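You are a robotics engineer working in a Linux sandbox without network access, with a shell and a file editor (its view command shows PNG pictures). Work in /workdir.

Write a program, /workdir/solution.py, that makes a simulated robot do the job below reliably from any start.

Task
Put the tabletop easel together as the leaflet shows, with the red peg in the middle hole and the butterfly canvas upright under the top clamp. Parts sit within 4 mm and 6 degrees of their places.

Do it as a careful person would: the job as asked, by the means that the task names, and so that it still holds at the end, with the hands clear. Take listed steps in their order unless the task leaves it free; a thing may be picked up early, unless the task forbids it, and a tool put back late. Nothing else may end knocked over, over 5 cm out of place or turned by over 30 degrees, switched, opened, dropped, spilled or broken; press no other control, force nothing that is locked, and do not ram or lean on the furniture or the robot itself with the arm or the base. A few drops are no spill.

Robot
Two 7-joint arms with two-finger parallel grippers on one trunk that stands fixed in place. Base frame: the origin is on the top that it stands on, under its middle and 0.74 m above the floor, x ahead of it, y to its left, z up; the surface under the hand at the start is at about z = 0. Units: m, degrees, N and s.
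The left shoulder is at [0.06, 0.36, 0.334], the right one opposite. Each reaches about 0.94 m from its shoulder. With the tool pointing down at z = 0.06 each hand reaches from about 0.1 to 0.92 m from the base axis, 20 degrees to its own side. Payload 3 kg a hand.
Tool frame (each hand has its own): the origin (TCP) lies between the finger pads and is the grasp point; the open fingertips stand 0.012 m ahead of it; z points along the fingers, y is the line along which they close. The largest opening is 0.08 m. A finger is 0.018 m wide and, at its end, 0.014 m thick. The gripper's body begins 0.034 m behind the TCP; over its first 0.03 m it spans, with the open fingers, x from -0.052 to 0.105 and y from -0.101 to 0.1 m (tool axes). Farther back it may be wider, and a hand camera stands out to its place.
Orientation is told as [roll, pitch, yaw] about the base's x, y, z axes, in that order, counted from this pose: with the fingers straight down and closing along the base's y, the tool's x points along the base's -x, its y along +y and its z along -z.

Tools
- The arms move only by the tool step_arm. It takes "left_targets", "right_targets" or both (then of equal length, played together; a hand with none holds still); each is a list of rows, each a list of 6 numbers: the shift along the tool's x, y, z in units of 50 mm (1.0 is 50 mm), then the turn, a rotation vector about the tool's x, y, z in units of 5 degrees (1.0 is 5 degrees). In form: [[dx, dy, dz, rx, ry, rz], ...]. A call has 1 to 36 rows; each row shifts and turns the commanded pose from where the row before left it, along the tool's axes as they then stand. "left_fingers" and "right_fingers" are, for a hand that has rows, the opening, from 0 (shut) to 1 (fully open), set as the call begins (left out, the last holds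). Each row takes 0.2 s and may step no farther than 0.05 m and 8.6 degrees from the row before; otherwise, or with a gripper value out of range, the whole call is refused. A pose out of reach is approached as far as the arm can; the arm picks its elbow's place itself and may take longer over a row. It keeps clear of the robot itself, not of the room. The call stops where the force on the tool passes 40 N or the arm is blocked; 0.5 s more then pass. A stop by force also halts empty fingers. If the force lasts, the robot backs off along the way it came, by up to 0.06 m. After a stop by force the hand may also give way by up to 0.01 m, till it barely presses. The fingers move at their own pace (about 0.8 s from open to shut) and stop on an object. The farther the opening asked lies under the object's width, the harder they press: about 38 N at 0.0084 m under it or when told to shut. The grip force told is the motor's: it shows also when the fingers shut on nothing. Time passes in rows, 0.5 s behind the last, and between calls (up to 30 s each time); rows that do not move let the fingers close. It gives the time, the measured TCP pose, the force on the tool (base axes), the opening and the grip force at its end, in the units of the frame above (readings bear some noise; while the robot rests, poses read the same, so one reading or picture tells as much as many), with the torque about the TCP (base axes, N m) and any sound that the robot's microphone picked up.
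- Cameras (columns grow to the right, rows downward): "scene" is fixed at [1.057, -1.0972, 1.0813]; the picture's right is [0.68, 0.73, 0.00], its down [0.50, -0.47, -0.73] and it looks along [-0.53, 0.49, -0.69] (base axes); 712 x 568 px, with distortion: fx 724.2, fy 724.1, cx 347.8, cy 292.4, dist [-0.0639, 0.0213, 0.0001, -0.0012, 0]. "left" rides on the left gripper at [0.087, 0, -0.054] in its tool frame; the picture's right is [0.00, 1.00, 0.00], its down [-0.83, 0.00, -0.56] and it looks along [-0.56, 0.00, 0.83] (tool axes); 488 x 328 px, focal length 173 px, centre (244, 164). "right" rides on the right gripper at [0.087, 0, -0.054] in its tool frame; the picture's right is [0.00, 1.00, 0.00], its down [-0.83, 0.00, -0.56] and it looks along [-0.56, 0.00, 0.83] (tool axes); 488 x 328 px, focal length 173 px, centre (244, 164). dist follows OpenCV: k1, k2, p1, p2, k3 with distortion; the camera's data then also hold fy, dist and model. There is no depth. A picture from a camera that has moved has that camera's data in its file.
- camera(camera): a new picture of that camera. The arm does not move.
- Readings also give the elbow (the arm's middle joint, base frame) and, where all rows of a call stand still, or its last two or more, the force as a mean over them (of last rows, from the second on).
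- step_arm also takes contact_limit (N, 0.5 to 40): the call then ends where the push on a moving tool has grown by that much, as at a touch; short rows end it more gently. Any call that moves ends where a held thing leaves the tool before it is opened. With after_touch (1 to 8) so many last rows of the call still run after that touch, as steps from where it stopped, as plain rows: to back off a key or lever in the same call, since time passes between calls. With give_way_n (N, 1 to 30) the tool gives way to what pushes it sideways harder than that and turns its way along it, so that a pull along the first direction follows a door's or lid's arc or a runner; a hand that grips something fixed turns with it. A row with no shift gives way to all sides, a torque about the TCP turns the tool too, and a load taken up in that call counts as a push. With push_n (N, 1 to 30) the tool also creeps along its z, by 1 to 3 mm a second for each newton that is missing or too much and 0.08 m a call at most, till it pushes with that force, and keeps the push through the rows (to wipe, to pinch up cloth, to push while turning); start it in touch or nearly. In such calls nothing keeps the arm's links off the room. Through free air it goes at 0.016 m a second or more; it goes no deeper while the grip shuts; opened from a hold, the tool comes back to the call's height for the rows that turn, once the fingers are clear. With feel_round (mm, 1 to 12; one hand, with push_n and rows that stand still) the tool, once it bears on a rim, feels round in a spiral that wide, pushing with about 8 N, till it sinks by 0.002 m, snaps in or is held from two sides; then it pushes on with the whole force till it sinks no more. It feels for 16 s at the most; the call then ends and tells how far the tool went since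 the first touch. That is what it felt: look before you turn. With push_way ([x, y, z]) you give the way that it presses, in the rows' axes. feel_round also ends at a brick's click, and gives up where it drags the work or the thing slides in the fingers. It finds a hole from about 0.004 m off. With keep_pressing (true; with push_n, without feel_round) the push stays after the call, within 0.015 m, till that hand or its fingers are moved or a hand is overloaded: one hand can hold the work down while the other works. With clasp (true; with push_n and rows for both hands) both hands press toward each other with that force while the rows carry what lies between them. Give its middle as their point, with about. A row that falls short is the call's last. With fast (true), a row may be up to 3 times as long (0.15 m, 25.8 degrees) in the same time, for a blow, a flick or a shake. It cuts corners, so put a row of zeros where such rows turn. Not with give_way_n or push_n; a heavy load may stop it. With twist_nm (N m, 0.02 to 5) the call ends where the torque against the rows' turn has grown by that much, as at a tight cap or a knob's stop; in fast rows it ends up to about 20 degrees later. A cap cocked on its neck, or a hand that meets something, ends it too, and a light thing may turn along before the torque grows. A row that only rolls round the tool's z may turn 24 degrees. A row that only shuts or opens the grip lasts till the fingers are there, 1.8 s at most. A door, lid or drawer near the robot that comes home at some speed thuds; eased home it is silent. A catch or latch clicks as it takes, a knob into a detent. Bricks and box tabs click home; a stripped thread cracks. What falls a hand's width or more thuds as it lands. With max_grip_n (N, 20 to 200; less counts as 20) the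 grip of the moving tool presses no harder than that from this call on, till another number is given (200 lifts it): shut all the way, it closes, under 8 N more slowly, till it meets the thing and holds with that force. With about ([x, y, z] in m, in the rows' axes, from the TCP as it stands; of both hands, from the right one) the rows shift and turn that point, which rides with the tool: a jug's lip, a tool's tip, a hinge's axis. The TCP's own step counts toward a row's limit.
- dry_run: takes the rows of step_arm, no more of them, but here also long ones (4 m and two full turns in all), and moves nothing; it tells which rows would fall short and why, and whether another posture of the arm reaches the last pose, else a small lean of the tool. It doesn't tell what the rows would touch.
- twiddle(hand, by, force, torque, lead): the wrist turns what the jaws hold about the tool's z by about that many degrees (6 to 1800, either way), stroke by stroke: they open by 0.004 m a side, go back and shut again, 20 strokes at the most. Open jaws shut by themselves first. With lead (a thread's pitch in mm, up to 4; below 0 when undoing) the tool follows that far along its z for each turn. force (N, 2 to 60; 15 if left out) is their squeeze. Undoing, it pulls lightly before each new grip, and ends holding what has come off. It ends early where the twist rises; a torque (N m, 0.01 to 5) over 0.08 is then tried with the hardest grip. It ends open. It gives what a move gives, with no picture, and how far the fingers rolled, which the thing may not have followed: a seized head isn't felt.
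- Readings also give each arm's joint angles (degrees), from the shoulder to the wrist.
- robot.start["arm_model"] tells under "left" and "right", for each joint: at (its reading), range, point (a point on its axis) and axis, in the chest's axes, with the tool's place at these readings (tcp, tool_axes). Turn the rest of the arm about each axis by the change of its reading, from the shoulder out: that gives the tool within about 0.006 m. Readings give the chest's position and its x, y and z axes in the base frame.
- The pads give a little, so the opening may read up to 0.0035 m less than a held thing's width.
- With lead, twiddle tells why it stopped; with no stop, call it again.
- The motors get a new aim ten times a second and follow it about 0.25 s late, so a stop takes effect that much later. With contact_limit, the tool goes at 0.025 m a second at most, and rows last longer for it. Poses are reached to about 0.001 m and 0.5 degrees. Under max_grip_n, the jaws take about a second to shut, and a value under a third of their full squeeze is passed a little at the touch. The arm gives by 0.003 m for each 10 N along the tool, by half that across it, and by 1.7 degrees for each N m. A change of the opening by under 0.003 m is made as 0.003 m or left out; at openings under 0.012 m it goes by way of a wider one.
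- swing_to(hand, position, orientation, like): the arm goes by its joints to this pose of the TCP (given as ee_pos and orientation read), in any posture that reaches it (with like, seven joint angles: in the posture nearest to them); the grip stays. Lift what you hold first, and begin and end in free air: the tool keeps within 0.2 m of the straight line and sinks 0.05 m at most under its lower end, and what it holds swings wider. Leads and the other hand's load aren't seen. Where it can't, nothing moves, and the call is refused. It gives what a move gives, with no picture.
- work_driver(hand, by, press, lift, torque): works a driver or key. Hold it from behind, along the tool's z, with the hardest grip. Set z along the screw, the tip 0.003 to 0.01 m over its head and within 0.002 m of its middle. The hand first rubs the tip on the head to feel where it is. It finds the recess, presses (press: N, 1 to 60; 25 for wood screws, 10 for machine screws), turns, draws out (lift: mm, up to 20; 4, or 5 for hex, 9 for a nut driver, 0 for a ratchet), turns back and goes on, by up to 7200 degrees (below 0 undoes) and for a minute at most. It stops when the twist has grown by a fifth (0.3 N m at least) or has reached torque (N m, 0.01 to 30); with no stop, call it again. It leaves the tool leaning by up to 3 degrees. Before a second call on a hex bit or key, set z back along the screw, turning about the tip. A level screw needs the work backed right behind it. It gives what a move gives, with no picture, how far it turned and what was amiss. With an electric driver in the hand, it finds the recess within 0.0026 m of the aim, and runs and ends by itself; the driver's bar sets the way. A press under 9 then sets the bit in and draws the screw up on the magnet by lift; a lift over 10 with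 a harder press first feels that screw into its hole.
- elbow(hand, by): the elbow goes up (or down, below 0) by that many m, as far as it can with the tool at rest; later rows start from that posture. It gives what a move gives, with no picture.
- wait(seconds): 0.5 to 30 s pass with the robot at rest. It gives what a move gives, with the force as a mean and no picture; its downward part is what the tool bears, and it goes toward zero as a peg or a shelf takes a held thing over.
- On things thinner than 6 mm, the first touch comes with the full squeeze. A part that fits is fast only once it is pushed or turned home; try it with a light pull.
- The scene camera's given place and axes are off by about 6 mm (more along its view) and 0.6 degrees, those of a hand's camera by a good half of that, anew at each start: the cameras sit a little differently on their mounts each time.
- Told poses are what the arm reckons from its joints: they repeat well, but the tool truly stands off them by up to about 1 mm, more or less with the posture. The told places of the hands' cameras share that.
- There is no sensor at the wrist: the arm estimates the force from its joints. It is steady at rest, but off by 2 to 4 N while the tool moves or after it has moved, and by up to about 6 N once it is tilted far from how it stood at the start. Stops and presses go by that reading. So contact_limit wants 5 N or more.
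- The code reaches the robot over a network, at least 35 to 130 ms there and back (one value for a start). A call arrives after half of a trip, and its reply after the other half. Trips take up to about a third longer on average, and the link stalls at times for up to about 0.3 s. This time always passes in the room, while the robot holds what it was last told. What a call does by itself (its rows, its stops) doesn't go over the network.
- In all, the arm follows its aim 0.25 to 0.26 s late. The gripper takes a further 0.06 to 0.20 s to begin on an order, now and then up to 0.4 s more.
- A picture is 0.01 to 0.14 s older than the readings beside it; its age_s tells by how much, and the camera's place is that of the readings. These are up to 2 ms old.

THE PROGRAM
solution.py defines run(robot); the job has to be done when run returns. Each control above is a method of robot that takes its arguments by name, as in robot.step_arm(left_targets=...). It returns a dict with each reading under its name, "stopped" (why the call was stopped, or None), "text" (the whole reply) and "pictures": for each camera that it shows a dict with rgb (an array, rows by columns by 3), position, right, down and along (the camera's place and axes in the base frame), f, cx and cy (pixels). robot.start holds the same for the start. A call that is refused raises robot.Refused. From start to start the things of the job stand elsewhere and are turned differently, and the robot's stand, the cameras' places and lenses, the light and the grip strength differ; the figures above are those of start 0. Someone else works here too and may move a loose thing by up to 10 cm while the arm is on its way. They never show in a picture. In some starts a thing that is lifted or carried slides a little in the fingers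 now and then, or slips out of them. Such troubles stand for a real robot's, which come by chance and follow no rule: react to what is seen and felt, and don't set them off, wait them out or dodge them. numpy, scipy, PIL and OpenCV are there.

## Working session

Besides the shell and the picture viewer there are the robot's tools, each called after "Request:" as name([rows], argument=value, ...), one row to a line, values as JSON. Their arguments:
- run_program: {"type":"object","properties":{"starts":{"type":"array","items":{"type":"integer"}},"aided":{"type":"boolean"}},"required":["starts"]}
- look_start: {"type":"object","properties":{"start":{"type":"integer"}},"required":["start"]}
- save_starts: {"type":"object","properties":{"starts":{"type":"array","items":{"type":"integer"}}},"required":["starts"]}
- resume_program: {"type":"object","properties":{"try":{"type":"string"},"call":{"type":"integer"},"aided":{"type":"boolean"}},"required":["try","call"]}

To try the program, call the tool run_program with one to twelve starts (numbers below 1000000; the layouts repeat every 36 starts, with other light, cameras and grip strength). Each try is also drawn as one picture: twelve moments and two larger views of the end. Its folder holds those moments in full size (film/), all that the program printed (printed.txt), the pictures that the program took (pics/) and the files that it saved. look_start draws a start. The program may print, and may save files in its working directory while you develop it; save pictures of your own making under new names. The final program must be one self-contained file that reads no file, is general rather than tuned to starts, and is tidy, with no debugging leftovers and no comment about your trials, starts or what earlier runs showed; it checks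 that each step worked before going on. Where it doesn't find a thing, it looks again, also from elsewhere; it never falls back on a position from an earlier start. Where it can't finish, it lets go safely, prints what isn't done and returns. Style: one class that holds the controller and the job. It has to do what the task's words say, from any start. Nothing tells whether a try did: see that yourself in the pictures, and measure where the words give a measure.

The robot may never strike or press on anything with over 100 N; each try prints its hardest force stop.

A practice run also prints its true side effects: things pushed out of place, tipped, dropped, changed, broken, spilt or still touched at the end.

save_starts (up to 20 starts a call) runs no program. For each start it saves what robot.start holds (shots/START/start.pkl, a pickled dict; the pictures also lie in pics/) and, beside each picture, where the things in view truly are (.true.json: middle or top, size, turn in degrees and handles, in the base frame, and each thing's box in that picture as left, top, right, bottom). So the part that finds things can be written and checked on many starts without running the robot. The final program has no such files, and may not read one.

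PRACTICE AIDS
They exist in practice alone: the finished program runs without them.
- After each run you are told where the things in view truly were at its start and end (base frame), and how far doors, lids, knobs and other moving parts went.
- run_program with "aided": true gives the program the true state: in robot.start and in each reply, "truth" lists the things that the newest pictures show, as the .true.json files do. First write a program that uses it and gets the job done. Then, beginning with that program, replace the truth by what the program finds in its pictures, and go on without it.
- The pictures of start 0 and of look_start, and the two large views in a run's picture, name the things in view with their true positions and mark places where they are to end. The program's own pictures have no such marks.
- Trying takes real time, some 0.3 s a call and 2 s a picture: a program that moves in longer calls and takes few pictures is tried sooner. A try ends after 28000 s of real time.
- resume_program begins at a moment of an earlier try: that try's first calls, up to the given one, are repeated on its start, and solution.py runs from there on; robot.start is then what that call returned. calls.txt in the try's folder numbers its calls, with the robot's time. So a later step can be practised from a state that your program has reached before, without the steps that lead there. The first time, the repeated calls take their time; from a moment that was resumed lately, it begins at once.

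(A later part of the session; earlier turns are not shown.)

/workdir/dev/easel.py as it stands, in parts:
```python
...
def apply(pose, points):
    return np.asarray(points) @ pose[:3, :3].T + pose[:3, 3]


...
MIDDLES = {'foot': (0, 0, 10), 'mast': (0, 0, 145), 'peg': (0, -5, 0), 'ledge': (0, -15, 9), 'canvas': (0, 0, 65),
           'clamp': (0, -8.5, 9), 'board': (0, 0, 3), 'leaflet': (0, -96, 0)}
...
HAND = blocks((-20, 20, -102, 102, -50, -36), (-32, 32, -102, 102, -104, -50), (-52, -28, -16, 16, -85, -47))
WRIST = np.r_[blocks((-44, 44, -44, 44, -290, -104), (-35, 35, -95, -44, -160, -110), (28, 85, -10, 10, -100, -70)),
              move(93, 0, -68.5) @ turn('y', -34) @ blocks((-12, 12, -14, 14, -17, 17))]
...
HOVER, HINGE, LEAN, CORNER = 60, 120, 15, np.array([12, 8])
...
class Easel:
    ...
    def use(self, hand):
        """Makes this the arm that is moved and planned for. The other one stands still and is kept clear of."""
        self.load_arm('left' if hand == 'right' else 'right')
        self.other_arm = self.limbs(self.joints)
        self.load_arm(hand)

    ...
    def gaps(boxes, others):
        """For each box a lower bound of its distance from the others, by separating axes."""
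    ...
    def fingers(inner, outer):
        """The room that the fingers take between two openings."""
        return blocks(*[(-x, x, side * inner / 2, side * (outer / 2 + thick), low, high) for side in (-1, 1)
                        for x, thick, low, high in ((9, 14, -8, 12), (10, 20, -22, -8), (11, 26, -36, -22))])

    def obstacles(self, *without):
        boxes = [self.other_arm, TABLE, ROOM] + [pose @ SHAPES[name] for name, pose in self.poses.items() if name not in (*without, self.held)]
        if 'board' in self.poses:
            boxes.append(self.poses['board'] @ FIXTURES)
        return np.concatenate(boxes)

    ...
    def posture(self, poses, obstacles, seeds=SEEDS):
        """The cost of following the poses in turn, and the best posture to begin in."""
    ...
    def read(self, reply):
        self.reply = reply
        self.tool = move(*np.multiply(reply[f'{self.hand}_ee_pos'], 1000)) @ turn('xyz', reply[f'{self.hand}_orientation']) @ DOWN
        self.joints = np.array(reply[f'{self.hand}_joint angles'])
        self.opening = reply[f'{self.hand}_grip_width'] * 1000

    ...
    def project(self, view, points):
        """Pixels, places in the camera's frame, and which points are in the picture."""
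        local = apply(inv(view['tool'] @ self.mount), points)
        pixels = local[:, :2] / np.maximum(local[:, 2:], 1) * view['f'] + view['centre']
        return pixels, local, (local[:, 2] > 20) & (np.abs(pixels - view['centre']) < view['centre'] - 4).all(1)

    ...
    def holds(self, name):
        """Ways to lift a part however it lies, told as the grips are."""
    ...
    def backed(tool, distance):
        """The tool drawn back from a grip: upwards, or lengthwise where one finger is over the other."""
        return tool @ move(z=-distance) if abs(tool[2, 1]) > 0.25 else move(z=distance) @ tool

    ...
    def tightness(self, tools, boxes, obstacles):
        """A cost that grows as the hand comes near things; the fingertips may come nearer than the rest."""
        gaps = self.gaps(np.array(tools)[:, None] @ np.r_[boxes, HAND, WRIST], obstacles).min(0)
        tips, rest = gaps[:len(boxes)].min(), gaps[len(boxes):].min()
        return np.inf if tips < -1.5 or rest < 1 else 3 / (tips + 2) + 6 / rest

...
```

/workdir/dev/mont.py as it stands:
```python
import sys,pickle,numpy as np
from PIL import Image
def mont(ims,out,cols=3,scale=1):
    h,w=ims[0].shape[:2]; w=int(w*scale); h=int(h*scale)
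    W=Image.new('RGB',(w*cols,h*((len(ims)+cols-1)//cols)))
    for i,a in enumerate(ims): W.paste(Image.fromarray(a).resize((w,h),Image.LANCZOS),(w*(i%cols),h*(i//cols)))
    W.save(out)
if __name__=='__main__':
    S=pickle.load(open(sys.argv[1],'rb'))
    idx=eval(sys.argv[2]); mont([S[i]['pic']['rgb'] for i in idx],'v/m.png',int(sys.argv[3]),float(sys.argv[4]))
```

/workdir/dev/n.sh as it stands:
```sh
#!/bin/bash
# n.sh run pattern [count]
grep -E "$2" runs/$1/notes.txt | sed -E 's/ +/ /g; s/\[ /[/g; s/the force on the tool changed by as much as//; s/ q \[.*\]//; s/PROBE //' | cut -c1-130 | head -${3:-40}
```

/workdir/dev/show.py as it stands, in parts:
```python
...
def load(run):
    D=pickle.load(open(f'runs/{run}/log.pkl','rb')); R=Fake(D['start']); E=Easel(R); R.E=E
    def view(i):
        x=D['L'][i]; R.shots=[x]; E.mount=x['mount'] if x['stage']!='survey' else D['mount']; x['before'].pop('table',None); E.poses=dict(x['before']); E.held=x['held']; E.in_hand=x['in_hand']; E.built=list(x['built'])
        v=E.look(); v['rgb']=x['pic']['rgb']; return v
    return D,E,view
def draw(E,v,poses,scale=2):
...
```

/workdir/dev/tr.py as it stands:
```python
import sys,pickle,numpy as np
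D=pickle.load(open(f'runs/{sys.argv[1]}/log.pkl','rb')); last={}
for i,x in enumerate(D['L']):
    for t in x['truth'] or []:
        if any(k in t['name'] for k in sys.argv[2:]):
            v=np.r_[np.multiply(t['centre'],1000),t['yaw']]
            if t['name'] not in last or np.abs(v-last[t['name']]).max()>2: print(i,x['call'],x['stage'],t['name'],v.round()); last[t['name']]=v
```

Request:
run_program(starts=[100,101,102,103,104,105,106,107], aided=true)

```text
start 100: the program ran to its end; ended at 175 s after 95 calls; force stops 0; side effects: easel mast on the floor; picture: runs/051_start100/film.png
truly, at the start (base frame, m): easel foot middle [0.347, -0.495, 0.035], turned -65.0 degrees; easel mast middle [0.263, -0.176, 0.021], turned 179.0 degrees; ledge peg middle [0.335, -0.058, 0.015], turned 89.0 degrees; canvas ledge middle [0.365, -0.215, 0.019], turned -43.0 degrees; butterfly canvas middle [0.199, -0.114, 0.071], turned 89.0 degrees; top clamp middle [0.198, -0.233, 0.015], turned 110.0 degrees; easel parts board middle [0.278, -0.176, 0.01], turned 89.0 degrees
truly, at the end (base frame, m): easel foot middle [0.318, -0.689, 0.035], turned -170.0 degrees; easel mast middle [0.84, -0.053, -0.732], turned -43.0 degrees; ledge peg middle [0.335, -0.058, 0.015], turned 89.0 degrees; canvas ledge middle [0.365, -0.215, 0.019], turned -43.0 degrees; butterfly canvas middle [0.199, -0.114, 0.071], turned 89.0 degrees; top clamp middle [0.198, -0.233, 0.015], turned 110.0 degrees; easel parts board middle [0.278, -0.176, 0.01], turned 89.0 degrees
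Setback: the mast slipped out of the fingers.
Stopped: the mast is not to be found. Not in place: mast, peg, ledge, canvas, clamp.
built 1 cpu 36

start 101: the program ran to its end; ended at 940 s after 475 calls; force stops 0; side effects: none; picture: runs/051_start101/film.png
truly, at the start (base frame, m): easel foot middle [0.27, -0.538, 0.035], turned -120.0 degrees; easel mast middle [0.297, -0.171, 0.021], turned -168.0 degrees; ledge peg middle [0.34, -0.039, 0.015], turned 102.0 degrees; canvas ledge middle [0.419, -0.31, 0.019], turned -52.0 degrees; butterfly canvas middle [0.221, -0.125, 0.071], turned 102.0 degrees; top clamp middle [0.373, -0.133, 0.019], turned 26.0 degrees; easel parts board middle [0.311, -0.168, 0.01], turned 102.0 degrees
truly, at the end (base frame, m): easel foot middle [0.354, -0.711, 0.035], turned -167.0 degrees; easel mast middle [0.366, -0.761, 0.169], turned -167.0 degrees; ledge peg middle [0.362, -0.742, 0.114], turned -163.0 degrees; canvas ledge middle [0.363, -0.745, 0.135], turned -167.0 degrees; butterfly canvas middle [0.363, -0.752, 0.206], turned -167.0 degrees; top clamp middle [0.369, -0.776, 0.272], turned -168.0 degrees
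Setback: the foot is not where it was.
Setback: the foot slipped out of the fingers.
Setback: the peg did not go into its place.
Setback: the peg did not go into its place.
Setback: the ledge did not go into its place.
Setback: the ledge has shifted in the fingers.
Setback: the ledge slipped out of the fingers.
Setback: the ledge slipped out of the fingers.
Setback: the ledge did not go into its place.
Setback: the ledge has shifted in the fingers.
Setback: the ledge is not where it was.
Setback: the canvas slipped out of the fingers.
The easel is put together.
built 6 cpu 155

start 102: the program ran to its end; ended at 576 s after 285 calls; force stops 0; side effects: easel peg on the floor; picture: runs/051_start102/film.png
truly, at the start (base frame, m): easel foot middle [0.298, -0.575, 0.035], turned -30.0 degrees; easel mast middle [0.335, -0.253, 0.021], turned -178.0 degrees; ledge peg middle [0.399, -0.131, 0.015], turned 92.0 degrees; canvas ledge middle [0.449, -0.39, 0.019], turned 179.0 degrees; butterfly canvas middle [0.268, -0.196, 0.071], turned 92.0 degrees; top clamp middle [0.409, -0.198, 0.02], turned 92.0 degrees; easel parts board middle [0.35, -0.253, 0.01], turned 92.0 degrees
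truly, at the end (base frame, m): easel foot middle [0.39, -0.691, 0.035], turned -170.0 degrees; easel mast middle [0.321, -0.33, 0.018], turned 170.0 degrees; ledge peg middle [0.669, 0.022, -0.731], turned -15.0 degrees; canvas ledge middle [0.371, -0.552, 0.013], turned -135.0 degrees; butterfly canvas middle [0.401, 0.002, 0.065], turned -180.0 degrees; top clamp middle [0.281, -0.001, 0.009], turned 0.0 degrees; easel parts board middle [0.35, -0.253, 0.01], turned 92.0 degrees
Setback: the mast slipped out of the fingers.
Setback: the ledge slipped out of the fingers.
Setback: the peg slipped out of the fingers.
Stopped: the peg is not to be found. Not in place: mast, peg, ledge, canvas, clamp.
built 1 cpu 191

start 103: the program ran to its end; ended at 539 s after 284 calls; force stops 0; side effects: none; picture: runs/051_start103/film.png
truly, at the start (base frame, m): easel foot middle [0.315, -0.546, 0.035], turned 43.0 degrees; easel mast middle [0.282, -0.192, 0.021], turned 173.0 degrees; ledge peg middle [0.365, -0.081, 0.015], turned 83.0 degrees; canvas ledge middle [0.399, -0.257, 0.018], turned 0.0 degrees; butterfly canvas middle [0.225, -0.124, 0.071], turned 83.0 degrees; top clamp middle [0.358, -0.157, 0.02], turned -38.0 degrees; easel parts board middle [0.297, -0.193, 0.01], turned 83.0 degrees
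truly, at the end (base frame, m): easel foot middle [0.339, -0.689, 0.035], turned -170.0 degrees; easel mast middle [0.348, -0.74, 0.169], turned -170.0 degrees; ledge peg middle [0.344, -0.72, 0.114], turned -155.0 degrees; canvas ledge middle [0.345, -0.724, 0.135], turned -170.0 degrees; butterfly canvas middle [0.347, -0.732, 0.205], turned -170.0 degrees; top clamp middle [0.351, -0.755, 0.272], turned -170.0 degrees; easel leaflet middle [0.009, -0.672, 0.133], turned 85.0 degrees
Setback: the mast slipped out of the fingers.
Setback: the peg slipped out of the fingers.
Setback: the ledge slipped out of the fingers.
The easel is put together.
built 6 cpu 67

start 104: the program ran to its end; ended at 904 s after 479 calls; force stops 1, the hardest at 40 N; side effects: none; picture: runs/051_start104/film.png
truly, at the start (base frame, m): easel foot middle [0.36, -0.633, 0.035], turned -35.0 degrees; easel mast middle [0.312, -0.208, 0.021], turned 175.0 degrees; ledge peg middle [0.391, -0.095, 0.015], turned 85.0 degrees; canvas ledge middle [0.384, -0.295, 0.019], turned 85.0 degrees; butterfly canvas middle [0.253, -0.143, 0.071], turned 85.0 degrees; top clamp middle [0.393, -0.163, 0.02], turned 85.0 degrees; easel parts board middle [0.327, -0.21, 0.01], turned 85.0 degrees
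truly, at the end (base frame, m): easel foot middle [0.368, -0.689, 0.035], turned -170.0 degrees; easel mast middle [0.377, -0.74, 0.169], turned -170.0 degrees; ledge peg middle [0.374, -0.72, 0.114], turned 26.0 degrees; canvas ledge middle [0.374, -0.724, 0.135], turned -169.0 degrees; butterfly canvas middle [0.377, -0.73, 0.205], turned -172.0 degrees; top clamp middle [0.379, -0.755, 0.272], turned -169.0 degrees
Setback: the foot slipped out of the fingers.
Setback: the fingers did not close on the peg.
Setback: the fingers did not close on the peg.
Setback: the peg slipped out of the fingers.
Setback: the fingers met something on their way to the peg.
Setback: the fingers met something on their way to the peg.
Setback: the clamp slipped out of the fingers.
The easel is put together.
built 6 cpu 147

start 105: the program ran to its end; ended at 638 s after 319 calls; force stops 0; side effects: none; picture: runs/051_start105/film.png
truly, at the start (base frame, m): easel foot middle [0.337, -0.609, 0.035], turned 103.0 degrees; easel mast middle [0.336, -0.205, 0.021], turned 174.0 degrees; ledge peg middle [0.417, -0.093, 0.015], turned 84.0 degrees; canvas ledge middle [0.462, -0.29, 0.017], turned -147.0 degrees; butterfly canvas middle [0.278, -0.139, 0.071], turned 84.0 degrees; top clamp middle [0.418, -0.162, 0.02], turned 84.0 degrees; easel parts board middle [0.351, -0.207, 0.01], turned 84.0 degrees; easel leaflet middle [0.079, -0.724, 0.133], turned 91.0 degrees
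truly, at the end (base frame, m): easel foot middle [0.391, -0.69, 0.035], turned -170.0 degrees; easel mast middle [0.4, -0.741, 0.169], turned -170.0 degrees; ledge peg middle [0.396, -0.722, 0.114], turned -164.0 degrees; canvas ledge middle [0.398, -0.725, 0.135], turned -170.0 degrees; butterfly canvas middle [0.398, -0.733, 0.205], turned -170.0 degrees; top clamp middle [0.402, -0.756, 0.272], turned -170.0 degrees; easel leaflet middle [0.079, -0.724, 0.133], turned 91.0 degrees
Setback: the fingers did not close on the peg.
Setback: the fingers did not close on the peg.
Setback: the canvas slipped out of the fingers.
The easel is put together.
built 6 cpu 83

start 106: the program ran to its end; ended at 1239 s after 589 calls; force stops 0; side effects: none; picture: runs/051_start106/film.png
truly, at the start (base frame, m): easel foot middle [0.316, -0.604, 0.035], turned 116.0 degrees; easel mast middle [0.318, -0.252, 0.021], turned -178.0 degrees; ledge peg middle [0.382, -0.129, 0.015], turned 92.0 degrees; canvas ledge middle [0.401, -0.329, 0.019], turned 92.0 degrees; butterfly canvas middle [0.251, -0.195, 0.071], turned 92.0 degrees; top clamp middle [0.392, -0.197, 0.02], turned 92.0 degrees; easel parts board middle [0.333, -0.252, 0.01], turned 92.0 degrees
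truly, at the end (base frame, m): easel foot middle [0.376, -0.691, 0.035], turned -169.0 degrees; easel mast middle [0.353, -0.591, 0.05], turned -157.0 degrees; ledge peg middle [0.387, -0.668, 0.017], turned -176.0 degrees; canvas ledge middle [0.367, -0.624, 0.05], turned -160.0 degrees; butterfly canvas middle [0.346, -0.556, 0.019], turned -160.0 degrees; top clamp middle [0.392, -0.195, 0.02], turned 92.0 degrees; easel parts board middle [0.333, -0.252, 0.01], turned 92.0 degrees
truly, parts that move: top paper chest drawer slides from 0 (shut) to 373 (open) mm: 0 at the start, 0 to 0 on the way, 0 at the end
Setback: the mast slipped out of the fingers.
Setback: the canvas slipped out of the fingers.
Setback: the clamp did not go into its place.
Setback: the easel is not where it was.
Setback: the easel is not where it was.
Stopped: the clamp would not go into its place. Not in place: clamp.
built 5 cpu 203

start 107: the program ran to its end; ended at 948 s after 474 calls; force stops 0; side effects: none; picture: runs/051_start107/film.png
truly, at the start (base frame, m): easel foot middle [0.309, -0.63, 0.035], turned 58.0 degrees; easel mast middle [0.32, -0.245, 0.021], turned 173.0 degrees; ledge peg middle [0.403, -0.134, 0.015], turned 83.0 degrees; canvas ledge middle [0.435, -0.307, 0.019], turned 5.0 degrees; butterfly canvas middle [0.263, -0.178, 0.071], turned 83.0 degrees; top clamp middle [0.439, -0.205, 0.018], turned 53.0 degrees; easel parts board middle [0.335, -0.247, 0.01], turned 83.0 degrees; easel leaflet middle [0.039, -0.725, 0.133], turned 86.0 degrees
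truly, at the end (base frame, m): easel foot middle [0.377, -0.69, 0.035], turned -170.0 degrees; easel mast middle [0.386, -0.741, 0.169], turned -170.0 degrees; ledge peg middle [0.383, -0.721, 0.114], turned -165.0 degrees; canvas ledge middle [0.383, -0.725, 0.135], turned -170.0 degrees; butterfly canvas middle [0.385, -0.732, 0.205], turned -170.0 degrees; top clamp middle [0.389, -0.755, 0.272], turned -170.0 degrees; easel parts board middle [0.335, -0.247, 0.01], turned 83.0 degrees
Setback: the mast slipped out of the fingers.
Setback: the mast slipped out of the fingers.
Setback: the ledge slipped out of the fingers.
Setback: the ledge slipped out of the fingers.
Setback: the clamp slipped out of the fingers.
The easel is put together.
built 6 cpu 208
```

```bash
cd /workdir; for s in 100 102 106; do echo == $s; dev/n.sh 051_start$s 'TROUBLE|DROP [a-z]+ \[|grip plan_park|SOUND' 30; done
```

```text
== 100
[51 put mast] DROP mast [423. -486. 197.]
[52 put mast] SOUND heard: thud
[53 put mast] SOUND heard: thud
[53 put mast] TROUBLE the mast slipped out of the fingers
[93 find mast] TROUBLE the mast is not to be found
== 102
[52 put mast] DROP mast [415. -336. 113.]
[53 put mast] SOUND heard: thud
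[54 put mast] TROUBLE the mast slipped out of the fingers
[70 pick_up mast] grip plan_parking 0
[70 pick_up mast] grip plan_parking [0. -8. 9. -119. -119. -16.] 52 74 [17. 9. 7. 149. 9. 35. 13.] 22
[115 pick_up mast] grip plan_parking 0
[115 pick_up mast] grip plan_parking [48. 0. 113. -0. -128. -0.] 17 29 [46. 1. 16. 145. -24. 82. -17.] 11
[127 take canvas] DROP canvas [268. -197. 81.]
[162 pick_up mast] grip plan_parking 0
[162 pick_up mast] grip plan_parking [-50. -20. 9. 177. 0. 35.] 32.2 54.2 [2. 20. -5. 132. 2. 50. -2.] 32
[174 take ledge] DROP ledge [450. -384. 23.]
[176 take ledge] TROUBLE the ledge slipped out of the fingers
[194 pick_up mast] grip plan_parking 0
[194 pick_up mast] grip plan_parking [-52. -20. 15. 178. 0. 23.] 32.2 54.2 [-6. 17. 3. 137. 0. 41. 1.] 29
[228 pick_up mast] grip plan_parking 0
[228 pick_up mast] grip plan_parking [0. -10. 11. -123. -123. -8.] 17 39 [20. 11. 12. 148. 4. 28. 28.] 7
[241 park peg] DROP peg [408. -168. 83.]
[243 park peg] SOUND heard: thud
[243 park peg] TROUBLE the peg slipped out of the fingers
[283 find peg] TROUBLE the peg is not to be found
== 106
[48 take mast] TROUBLE the mast slipped out of the fingers
[172 put canvas] DROP canvas [235. -563. 149.]
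[174 put canvas] TROUBLE the canvas slipped out of the fingers
[205 pick_up canvas] grip plan_parking [48. 0. 113. -0. -165. -0.] 17 29 [-59. -23. -10. 168. 12. 44. 47.] 4
[300 put clamp] TROUBLE the clamp did not go into its place
[304 put clamp] SOUND heard: thud
[307 put clamp] TROUBLE the easel is not where it was
[352 put clamp] TROUBLE the easel is not where it was
[358 put clamp] TROUBLE the easel is not where it was
[407 put clamp] TROUBLE the easel is not where it was
[413 put clamp] TROUBLE the easel is not where it was
[458 put clamp] TROUBLE the easel is not where it was
[464 put clamp] TROUBLE the easel is not where it was
[513 put clamp] TROUBLE the easel is not where it was
[520 put clamp] TROUBLE the easel is not where it was
[569 put clamp] TROUBLE the easel is not where it was
[575 put clamp] TROUBLE the easel is not where it was
```

View /workdir/runs/051_start102/film.png

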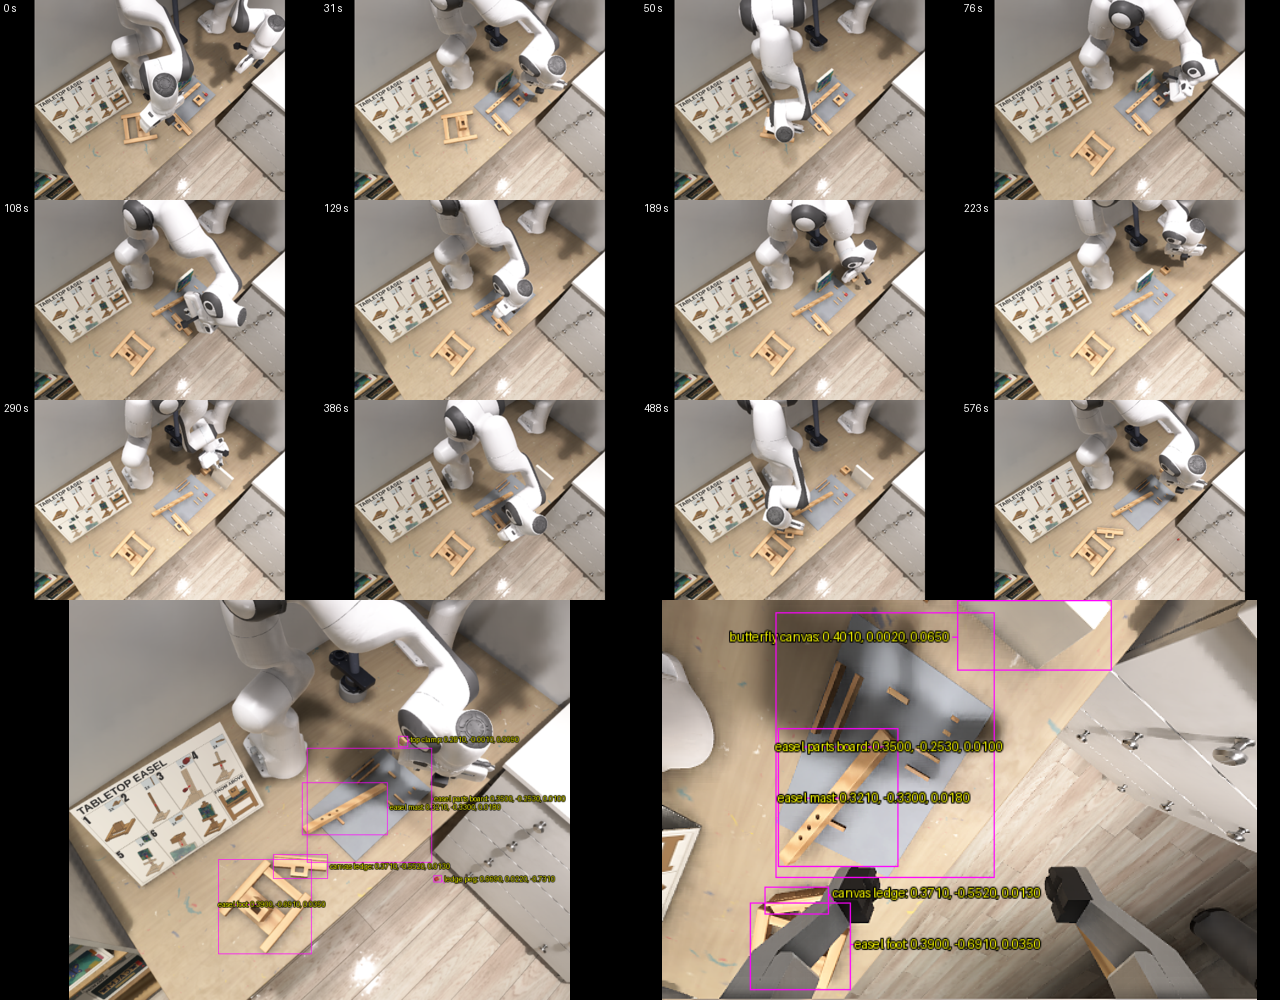

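```bash
cd /workdir; cat > dev/t65.py <<'E'
from show import *
run,call,name=sys.argv[1],int(sys.argv[2]),sys.argv[3]
D,E,view=load(run); x=[l for l in D['L'] if l['call']<=call][-1]; y=[l for l in D['L'] if l['call']>call][0]
E.poses=dict(y['before']); E.built=list(y['built']); E.read(x['read']); E.use('right')
P=E.poses[name]; print(P.round(2), apply(P,MIDDLES[name]))
obs=E.obstacles(name); from collections import Counter
for label,grips,nxt in (('grips',E.grips(name),E.plan_placing),('holds',E.holds(name),E.plan_parking)):
    C=Counter(); n=0
    for cost,grip,width in grips:
        tools=[E.backed(P@grip,d) for d in (HOVER,40,20,8,0)]
        t=E.tightness(tools,E.fingers(width,width+12),obs)
        if np.isinf(t):
            g=np.array([E.gaps(np.array(tools)[:,None]@np.r_[E.fingers(width,width+12),HAND,WRIST],o[None]).min() for o in obs]); C[f'tight{g.argmin()}']+=1; continue
        if np.isinf(E.posture([tools[0],tools[-1]],obs)[0]): C['reach']+=1; continue
        n+=1
        if n>12: C['untested']+=1; continue
        C['next' if np.isinf(nxt(name,grip,width)[0]) else 'ok']+=1
    print(label,dict(C))
E
OMP_NUM_THREADS=1 python3 dev/t65.py 051_start102 228 mast
```

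```text
[[  -0.9   -0.3    0.2  296.2]
 [   0.2    0.1    1.  -472.6]
 [  -0.3    0.9   -0.    17.3]
 [   0.     0.     0.     1. ]] [ 320.7 -329.7   16.4]
grips {'tight26': 40, 'tight32': 21, 'tight49': 4, 'tight59': 7}
holds {'tight32': 156, 'reach': 4, 'tight26': 1, 'tight59': 4}
```

```bash
cd /workdir; python3 dev/tr.py 051_start102 mast | head; python3 - <<'E'
import sys; sys.path.insert(0,'dev')
from show import *
D,E,view=load('051_start102')
ids=[i for i,l in enumerate(D['L']) if l['stage']=='find mast']; print(ids)
P=[l for l in D['L'] if l['call']>70][0]['before']['mast']; ims=[]
for i in ids[-4:]:
    v=view(i); c=E.project(v,apply(P,[MIDDLES['mast']]))[0][0]; im=draw(E,v,{'mast':P},2.5); u,w=np.clip((c*2.5).astype(int),(320,220),(900,600)); ims.append(im[w-220:w+220,u-320:u+320])
mont(ims,'v/m.png',2,1)
E
```

```text
0 4 survey easel mast [ 335. -253.   21. -178.]
13 55 start easel mast [ 321. -330.   18.  170.]
[14, 15, 16, 17]
```

View /workdir/v/m.png

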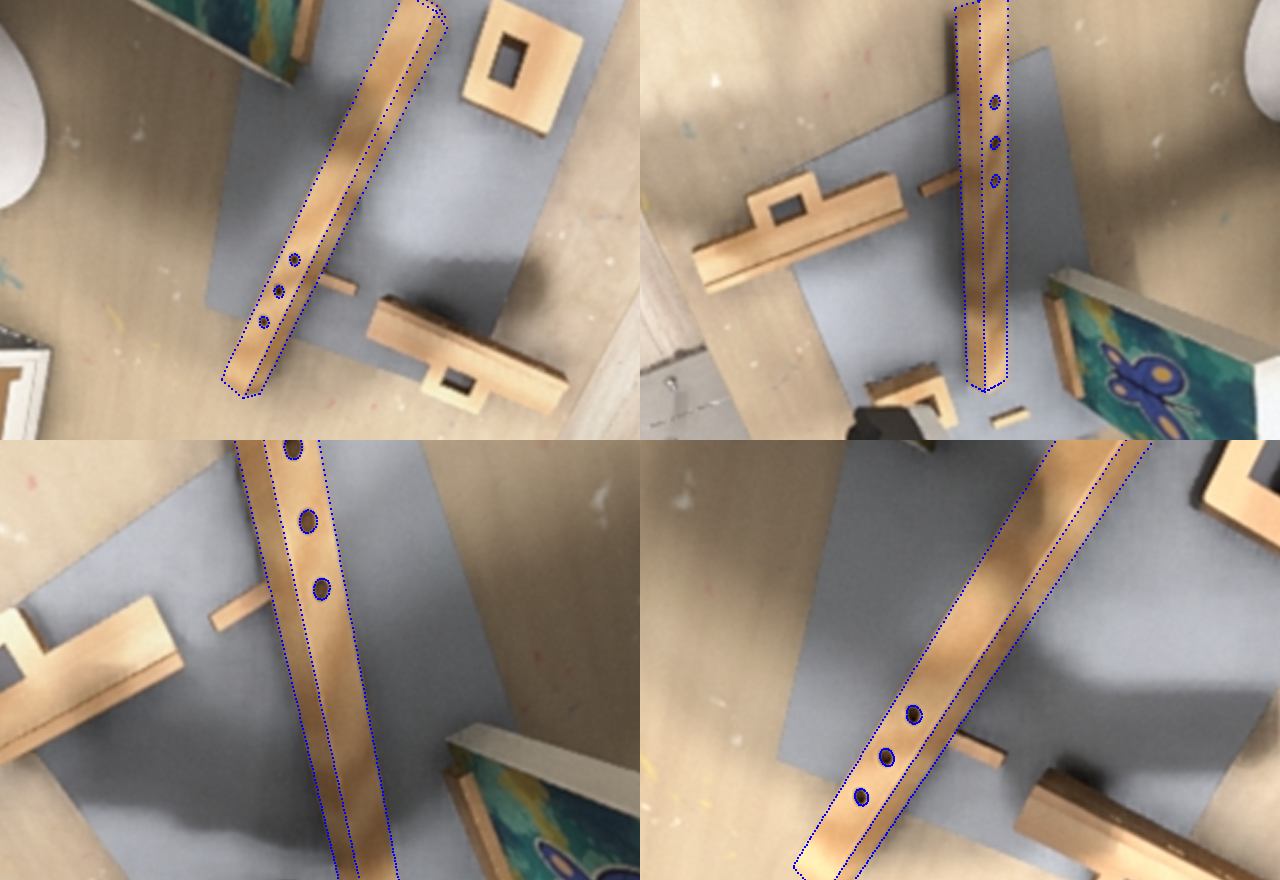

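```bash
cd /workdir; awk -F'[[ ]' '$2>=268 && $2<=307' runs/051_start106/notes.txt | sed -E 's/ +/ /g; s/\[ /[/g; s/the force on the tool changed by as much as//; s/ q \[.*\]//; s/PROBE //' | cut -c1-150 | head -70; python3 dev/tr.py 051_start106 mast canvas clamp ledge | tail -14
```

```text
[269 put canvas] slide err [-0.2 -0.3 0.3 -0.2 0.1 0. ] F [2.4, -0.6, 1.1] w 16.6 
[270 measure_load] load 0.87 0.88
[270 measure_load] slid [0.5 -0.4 0.1 0.1 0.1 -0.1] 0.87
[270 put canvas] fit v [60] 0.67 foot+mast+peg+ledge [0.3 -1.3 0.5 0. -0.1 1. ]
[270 put canvas] fit v [60] 0.68 mast+peg+ledge [0. -0. 0. 0. -0. 0.1]
[271 put canvas] slide err [-0.4 -0.1 0. -0.1 -0. -0. ] F [1.8, -0.6, 0.3] w 16.6 
[272 put canvas] STOP row 12 :  was asked; the commanded pose now [1.9, -0.3, 2.4] w 16.6 31.0 at [338. -752. 253.] t 521.7
[272 put canvas] slide err [-0.2 0.4 0.1 -0.3 0.3 -0.3] F [1.9, -0.3, 2.4] w 16.6 STOPPED
[272 put canvas] lower -10 [-0.4 0.8 0.3] True
[274 release canvas] slide err [-0.7 0. 0.1 -0.1 -0. -0. ] F [1.8, 0.4, 0.1] w 30.7 
[275 release canvas] fit v [61] 0.72 foot+mast+peg+ledge [-0.9 0.6 0.1 0.4 -0.2 -0. ]
[275 release canvas] fit v [61] 0.77 mast+peg+ledge [0. 0. 0. 0. -0. 0.1]
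[275 release canvas] fit v [61] 0.75 canvas [1.7 0.3 0.3 -0.1 0.2 -0.3]
[275 release canvas] misplacement canvas 0.49 0.75
[275 pick_up clamp] BEGIN
[275 pick_up clamp] grip plan_placing [12. -8. 17. -0. -148. -0.] 55 77 [22. 10. 13. 147. -38. 49. -24.] 1
[276 take clamp] route None [2.28, 0.0] [[301, -770, 296], [276, -753, 488], [454, -410, 345], [508, -199, 133], [392, -185, 92]] 0.5
[281 take clamp] fit v [62] 0.86 clamp [0.3 0.1 -0.7 1.4 -0.4 0.6]
[281 take clamp] fit v [62] 0.86 clamp [0. 0. 0. 0. 0. 0.]
[282 take clamp] slide err [-0.3 0. -0.1 -0. 0.2 0.2] F [0.8, -0.1, -0.4] w 77.1 
[283 take clamp] fit v [62, 63] 0.80 clamp [0.4 0.2 -1.4 2.6 -0.3 0.3]
[283 take clamp] fit v [63] 0.77 clamp [0.1 -0. -0. 0. 0. -0. ]
[284 take clamp] slide err [0.2 -0.1 0.3 -0.1 0. -0. ] F [1.3, 1.6, -0.7] w 77.1 
[285 take clamp] fit v [62, 63, 64] 0.71 clamp [0.4 0.1 -1.7 2.1 -0.3 0.3]
[285 take clamp] fit v [64] 0.58 clamp [0. -0.1 -0. -0.1 0.1 -0.1]
[287 take clamp] slide err [-0. 0.3 0.1 -0. 0. -0. ] F [-0.7, -0.4, -2.0] w 54.4 
[287 put clamp] BEGIN
[287 put clamp] route clamp [11.15, 0.0] [[392, -185, 92], [346, -266, 87], [319, -460, 87], [398, -541, 279], [363, -686, 359]] 4.7
[288 put clamp] advance 4
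[289 put clamp] advance 15
[291 put clamp] advance 12
[292 put clamp] advance 22
[294 measure_load] load 0.67 0.78
[294 measure_load] slid [-0.3 -0.3 0.9 0.3 -2.8 -0. ] 0.67
[294 put clamp] fit v [65] 0.63 foot+mast+peg+ledge+canvas [-0.6 -0.7 0.6 0.1 0.1 -0.5]
[294 put clamp] fit v [65] 0.64 mast+peg+ledge+canvas [-0. 0. 0. 0. 0. 0.2]
[295 put clamp] slide err [0.1 0. -0.2 -0.1 -0. 0. ] F [1.7, -0.9, -1.5] w 54.2 
[296 put clamp] slide err [-0.5 0.1 0. -0.1 -0. 0. ] F [2.6, 0.6, 0.8] w 54.2 
[296 put clamp] lower 37.49999999999994 [0.6 0.2 37.1] False
[297 put clamp] STOP row 4 :  was asked; the commanded pose now l [1.1, 0.2, -3.1] w 54.2 30.7 at [377. -768. 313.] t 580.4
[297 put clamp] slide err [-0.7 0.2 -0.5 -0.2 -0.2 0.1] F [1.1, 0.2, -3.1] w 54.2 STOPPED
[297 put clamp] lower 5 [1.1 0.3 29.5] True
[298 put clamp] STOP row 2 :  was asked; the commanded pose now l [1.3, -0.6, -0.1] w 54.2 31.0 at [377. -767. 312.] t 581.4
[298 put clamp] slide err [-0.2 0.2 -0.2 0.2 -0.1 0.3] F [1.3, -0.6, -0.1] w 54.2 STOPPED
[298 put clamp] lower 5 [0.5 0.1 28.3] True
[299 put clamp] STOP row 3 :  was asked; the commanded pose now l [1.8, -0.2, -2.9] w 54.2 30.7 at [377. -767. 310.] t 582.6
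[299 put clamp] slide err [-0.2 0.7 -0.3 0.2 -0.3 0.3] F [1.8, -0.2, -2.9] w 54.2 STOPPED
[299 put clamp] lower 5 [0.6 0.6 26.1] True
[300 put clamp] slide err [0. 0.1 -0.7 0.2 0. 0.1] F [0.8, -1.8, -2.5] w 54.2 
[300 put clamp] TROUBLE the clamp did not go into its place
[300 start] entry
[301 put clamp] BEGIN
[302 put clamp] slide err [0.5 -0.4 -0.7 0.1 0.3 0. ] F [0.9, -0.4, -0.6] w 54.2 
[302 put clamp] route clamp [4.29, 0.0] [[379, -772, 359], [371, -734, 372], [370, -719, 365], [361, -696, 362], [358, -668, 365]] 2.2
[303 put clamp] advance 2
[304 put clamp] SOUND heard: thud
[304 put clamp] advance 5
[305 put clamp] advance 8
[306 put clamp] advance 9
[307 measure_load] load 0.72 0.81
[307 measure_load] slid [0.2 -0. 0.1 0. -1.1 0.2] 0.72
[307 put clamp] fit v [67] 0.17 foot+mast+peg+ledge+canvas [2.4 2.2 0. -0. 0. -1.9]
[307 put clamp] refit v [67] 0.19 foot+mast+peg+ledge+canvas [4. 1.8 -0. -0. 0. -3.4]
[307 put clamp] TROUBLE the easel is not where it was
[307 start] entry
77 352 put clamp top clamp [ 374. -684.  349. -170.]
79 358 put clamp top clamp [ 370. -664.  352. -170.]
81 375 find foot top clamp [ 392. -197.   20.   93.]
90 407 put clamp top clamp [ 373. -683.  346. -168.]
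92 413 put clamp top clamp [ 369. -664.  352. -169.]
94 428 find foot top clamp [ 392. -196.   20.   92.]
102 458 put clamp top clamp [ 373. -685.  349. -169.]
104 464 put clamp top clamp [ 368. -666.  352. -169.]
106 482 find foot top clamp [ 393. -195.   20.   92.]
115 513 put clamp top clamp [ 373. -686.  347. -169.]
117 520 put clamp top clamp [ 369. -667.  352. -169.]
119 539 find foot top clamp [ 392. -195.   20.   92.]
128 569 put clamp top clamp [ 372. -684.  348. -169.]
130 575 put clamp top clamp [ 368. -666.  353. -169.]
```

```bash
cd /workdir; cat > dev/w.sh <<'E'
#!/bin/bash
# w.sh run from to [exclude]
awk -F'[[ ]' -v a=$2 -v b=$3 '$2>=a && $2<=b' runs/$1/notes.txt | grep -vE "${4:-advance|BEGIN|route}" | sed -E 's/ +/ /g; s/\[ /[/g; s/the force on the tool changed by as much as//; s/ q \[.*\]//; s/PROBE //; s/row [0-9]+ : +was asked; the commanded pose now( l)?//' | cut -c1-140
E
chmod +x dev/w.sh; dev/n.sh 051_start105 'take peg|pick_up peg|search' 50 | grep -v "^\[17"; python3 dev/tr.py 051_start105 peg
```

```text
[64 pick_up peg] BEGIN
[64 pick_up peg] grip plan_placing [0. -16. 8. -116. 116. 21.] 17 39 [19. 19. 12. 134. 12. 44. -151.] 1
[65 take peg] route None [1.48, 0.0] [[411, -813, 337], [482, -751, 356], [602, -410, 194], [546, -207, 107], [435, -96, 83]] 0.4
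[70 take peg] fit v [15] 0.71 peg [-1.2 1.7 -0.5 0. -0. 1.2]
[70 take peg] fit v [15] 0.71 peg [-0. 0. -0. 0. -0. 0.]
[71 take peg] slide err [-0.1 0.3 0. 0.1 0.1 0.1] F [1.8, 0.0, -0.2] w 37.6 
[72 take peg] fit v [15, 16] 0.71 peg [-1.9 1.9 -1. -0. 0. 0.6]
[72 take peg] fit v [16] 0.63 peg [0. 0.1 -0. 0. 0. -0. ]
[73 take peg] slide err [0.4 0.5 0.4 0. -0. 0. ] F [-0.9, 1.5, -0.8] w 37.6 
[74 take peg] fit v [15, 16, 17] 0.69 peg [-1.4 1.6 -0.7 -0. -0. 1. ]
[74 take peg] fit v [17] 0.62 peg [-0. -0.1 0. -0. -0. 0. ]
[75 take peg] TROUBLE the fingers did not close on the peg
[78 pick_up peg] BEGIN
[87 search] refit v [19, 20] 0.76 peg [-0. 0. -0.1 -0.1 0.2 -0.4]
[87 search] refit v [19, 20] 0.76 peg [0. 0. -0.2 -0.1 -0.2 -0.9]
[87 search] refit v [19, 20] 0.62 peg [0.2 0.7 -0. -0.1 0.2 9.7]
[87 search] refit v [19, 20] 0.51 peg [-0.2 -0.1 0.4 0.1 0.2 -2.2]
[87 search] found 0.76
[96 search] refit v [21, 22, 23, 24] 0.66 peg [0. 0. 0.1 0.3 0. 0.1]
[96 search] refit v [21, 22, 23, 24] 0.67 peg [0. -0. -0. -0.1 0.2 -0.1]
[96 search] refit v [21, 22, 23, 24] 0.67 peg [-0. -0. 0. -0.2 0. -0.1]
[96 search] refit v [21, 22, 23, 24] 0.53 peg [0. -0. 0. 0.1 0.2 0.5]
[96 search] found 0.67
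[96 pick_up peg] grip plan_placing [0. -16. 8. -116. 116. 21.] 17 39 [12. 20. 19. 133. 8. 44. -149.] 1
[97 take peg] route None [2.4, 0.0] [[394, -90, 140], [389, -87, 160], [429, -98, 138], [437, -92, 139], [435, -95, 83]] 0.5
[103 take peg] fit v [25] 0.74 peg [-1.9 0.9 -0.4 -0. -0. -0.5]
[103 take peg] fit v [25] 0.74 peg [-0. -0. -0. -0. -0. 0.]
[104 take peg] slide err [-0.1 -0.1 0.6 -0.2 -0. 0. ] F [1.7, 2.0, -1.3] w 39.5 
[105 take peg] fit v [25, 26] 0.70 peg [-2.1 1.1 -0.7 -0. -0. -0.1]
[105 take peg] fit v [26] 0.62 peg [0. 0.1 -0. 0. 0. -0. ]
[106 take peg] slide err [-0.2 0.2 0.2 -0.1 -0. 0.2] F [0.4, 0.9, -0.9] w 39.5 
[107 take peg] fit v [25, 26, 27] 0.70 peg [-1.6 0.8 -0.2 -0. -0. -0.3]
[107 take peg] fit v [27] 0.67 peg [-0. -0.1 0. -0. -0. 0. ]
[108 take peg] TROUBLE the fingers did not close on the peg
[111 pick_up peg] BEGIN
[120 search] refit v [29, 30] 0.78 peg [-0. -0. -0. -0.1 0.2 -0. ]
[120 search] refit v [29, 30] 0.78 peg [0. -0. 0. 0.1 0.2 -0.3]
0 4 survey ledge peg [417. -93.  15.  84.]
38 150 put peg ledge peg [ 429. -678.  170. -160.]
39 152 put peg ledge peg [ 407. -695.  138. -160.]
40 155 put peg ledge peg [ 394. -711.  117. -160.]
41 157 put peg ledge peg [ 396. -723.  114. -160.]
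47 183 release ledge ledge peg [ 396. -722.  114. -164.]
```

```bash
cd /workdir; python3 - <<'E'
import sys,glob; sys.path.insert(0,'dev')
from show import *
for r in sorted(glob.glob('runs/0[345]*')):
    try: D=pickle.load(open(r+'/log.pkl','rb'))
    except Exception: continue
    L=D['L']; out=[]
    for i,l in enumerate(L[:-1]):
        if l['stage']=='take peg' and L[i+1]['stage']!='take peg':
            T=inv(l['after']['peg'])@l['tool'] if 'after' in l else None
            if T is not None: out.append(f"{i}:{L[i+1]['opening']:.1f} z{l['tool'][2,3]:.1f} {T[:3,3].round(1)} F{L[i+1]['read']['right_finger_force']:.0f}")
    if out and int(r[5:8])>=34: print(r[5:],*out)
E
python3 dev/show.py 051_start105 "[17,18,27,28]" 2 3 "(140,350,170,320)"
```

```text
034_start76 35:16.6 z22.2 [ -0.5 -16.7   8.3] F25
034_start77 17:16.3 z22.8 [  0.2 -15.6   8.2] F34
034_start78 17:16.4 z22.6 [  0.3 -15.7   8.1] F35 29:16.1 z22.4 [ -0.3 -16.8   8. ] F35 40:16.4 z22.5 [  0.5 -16.9   8.4] F35 55:39.0 z51.1 [  0.2 -20.2  36.6] F0 65:16.1 z24.0 [  0.6 -16.4   9.6] F35
034_start79 25:27.7 z21.1 [  0.2 -14.7   6.7] F21 35:16.8 z21.7 [ -0.2 -16.8   7.4] F21 46:16.8 z22.2 [  0.1 -15.5   7.7] F21
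034_start80 17:16.5 z23.2 [  0.1 -17.1   8.2] F24
034_start81 17:16.3 z22.5 [  0.8 -15.    8.1] F34
034_start82 35:16.2 z23.5 [ -0.2 -16.    8.1] F45 46:16.2 z22.9 [ -0.1 -16.    7.7] F45 58:16.2 z23.4 [ -0.5 -16.4   8. ] F45
034_start83 17:16.5 z23.4 [ -0.3 -15.1   7.7] F35
048_start84 17:16.4 z22.7 [  0.4 -16.7   8.6] F37
048_start85 45:16.3 z25.3 [-0.4 -5.5 10.6] F25 80:16.3 z25.3 [ 0.4 -6.2 10.5] F25 85:16.3 z25.5 [-0.8 -6.  10.7] F25 90:16.1 z26.1 [ 0.4 -6.7 11.3] F25 107:16.5 z25.1 [ 0.3 -6.1 10. ] F25 130:16.5 z25.1 [-0.8 -5.3 10.3] F25 135:16.3 z25.9 [-0.2 -6.1 10.4] F25
049_start85 26:16.5 z22.5 [  0.2 -16.8   8.2] F25
049_start86 17:16.4 z23.4 [ -0.3 -16.    7.9] F23
049_start88 17:16.3 z22.9 [ -0.  -15.3   7.9] F23
049_start91 17:16.5 z22.8 [ -0.1 -15.7   7.8] F35
051_start101 35:16.2 z22.4 [  0.4 -15.5   7.7] F32 46:16.5 z22.7 [ -0.5 -15.5   7.3] F31
051_start102 57:0.0 z25.0 [ 1.1 -9.8 10.6] F31
051_start103 26:0.0 z23.2 [  0.5 -14.9   8. ] F21 36:16.6 z23.8 [ -0.5 -15.8   8.5] F32
051_start104 27:27.5 z21.1 [  0.4 -15.5   6.9] F41 37:27.5 z21.6 [  0.  -15.7   7.3] F42 47:0.0 z22.1 [  0.6 -15.8   7.6] F30 66:29.3 z48.1 [ -0.3 -16.3  32.3] F0 73:28.6 z46.6 [ -0.1 -16.4  31.1] F0 81:80.1 z26.3 [  0.3 -12.4  11.1] F0 89:16.3 z15.6 [  0.1 -14.7   7. ] F42
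051_start105 17:27.7 z21.3 [ -0.5 -15.7   6.8] F22 27:27.7 z22.1 [ -0.  -15.    7.4] F22 37:16.7 z22.3 [  0.4 -15.3   7.5] F22
051_start106 26:16.5 z22.6 [  0.6 -15.7   8. ] F31
051_start107 64:16.4 z22.2 [ -0.7 -15.8   7.2] F44
```

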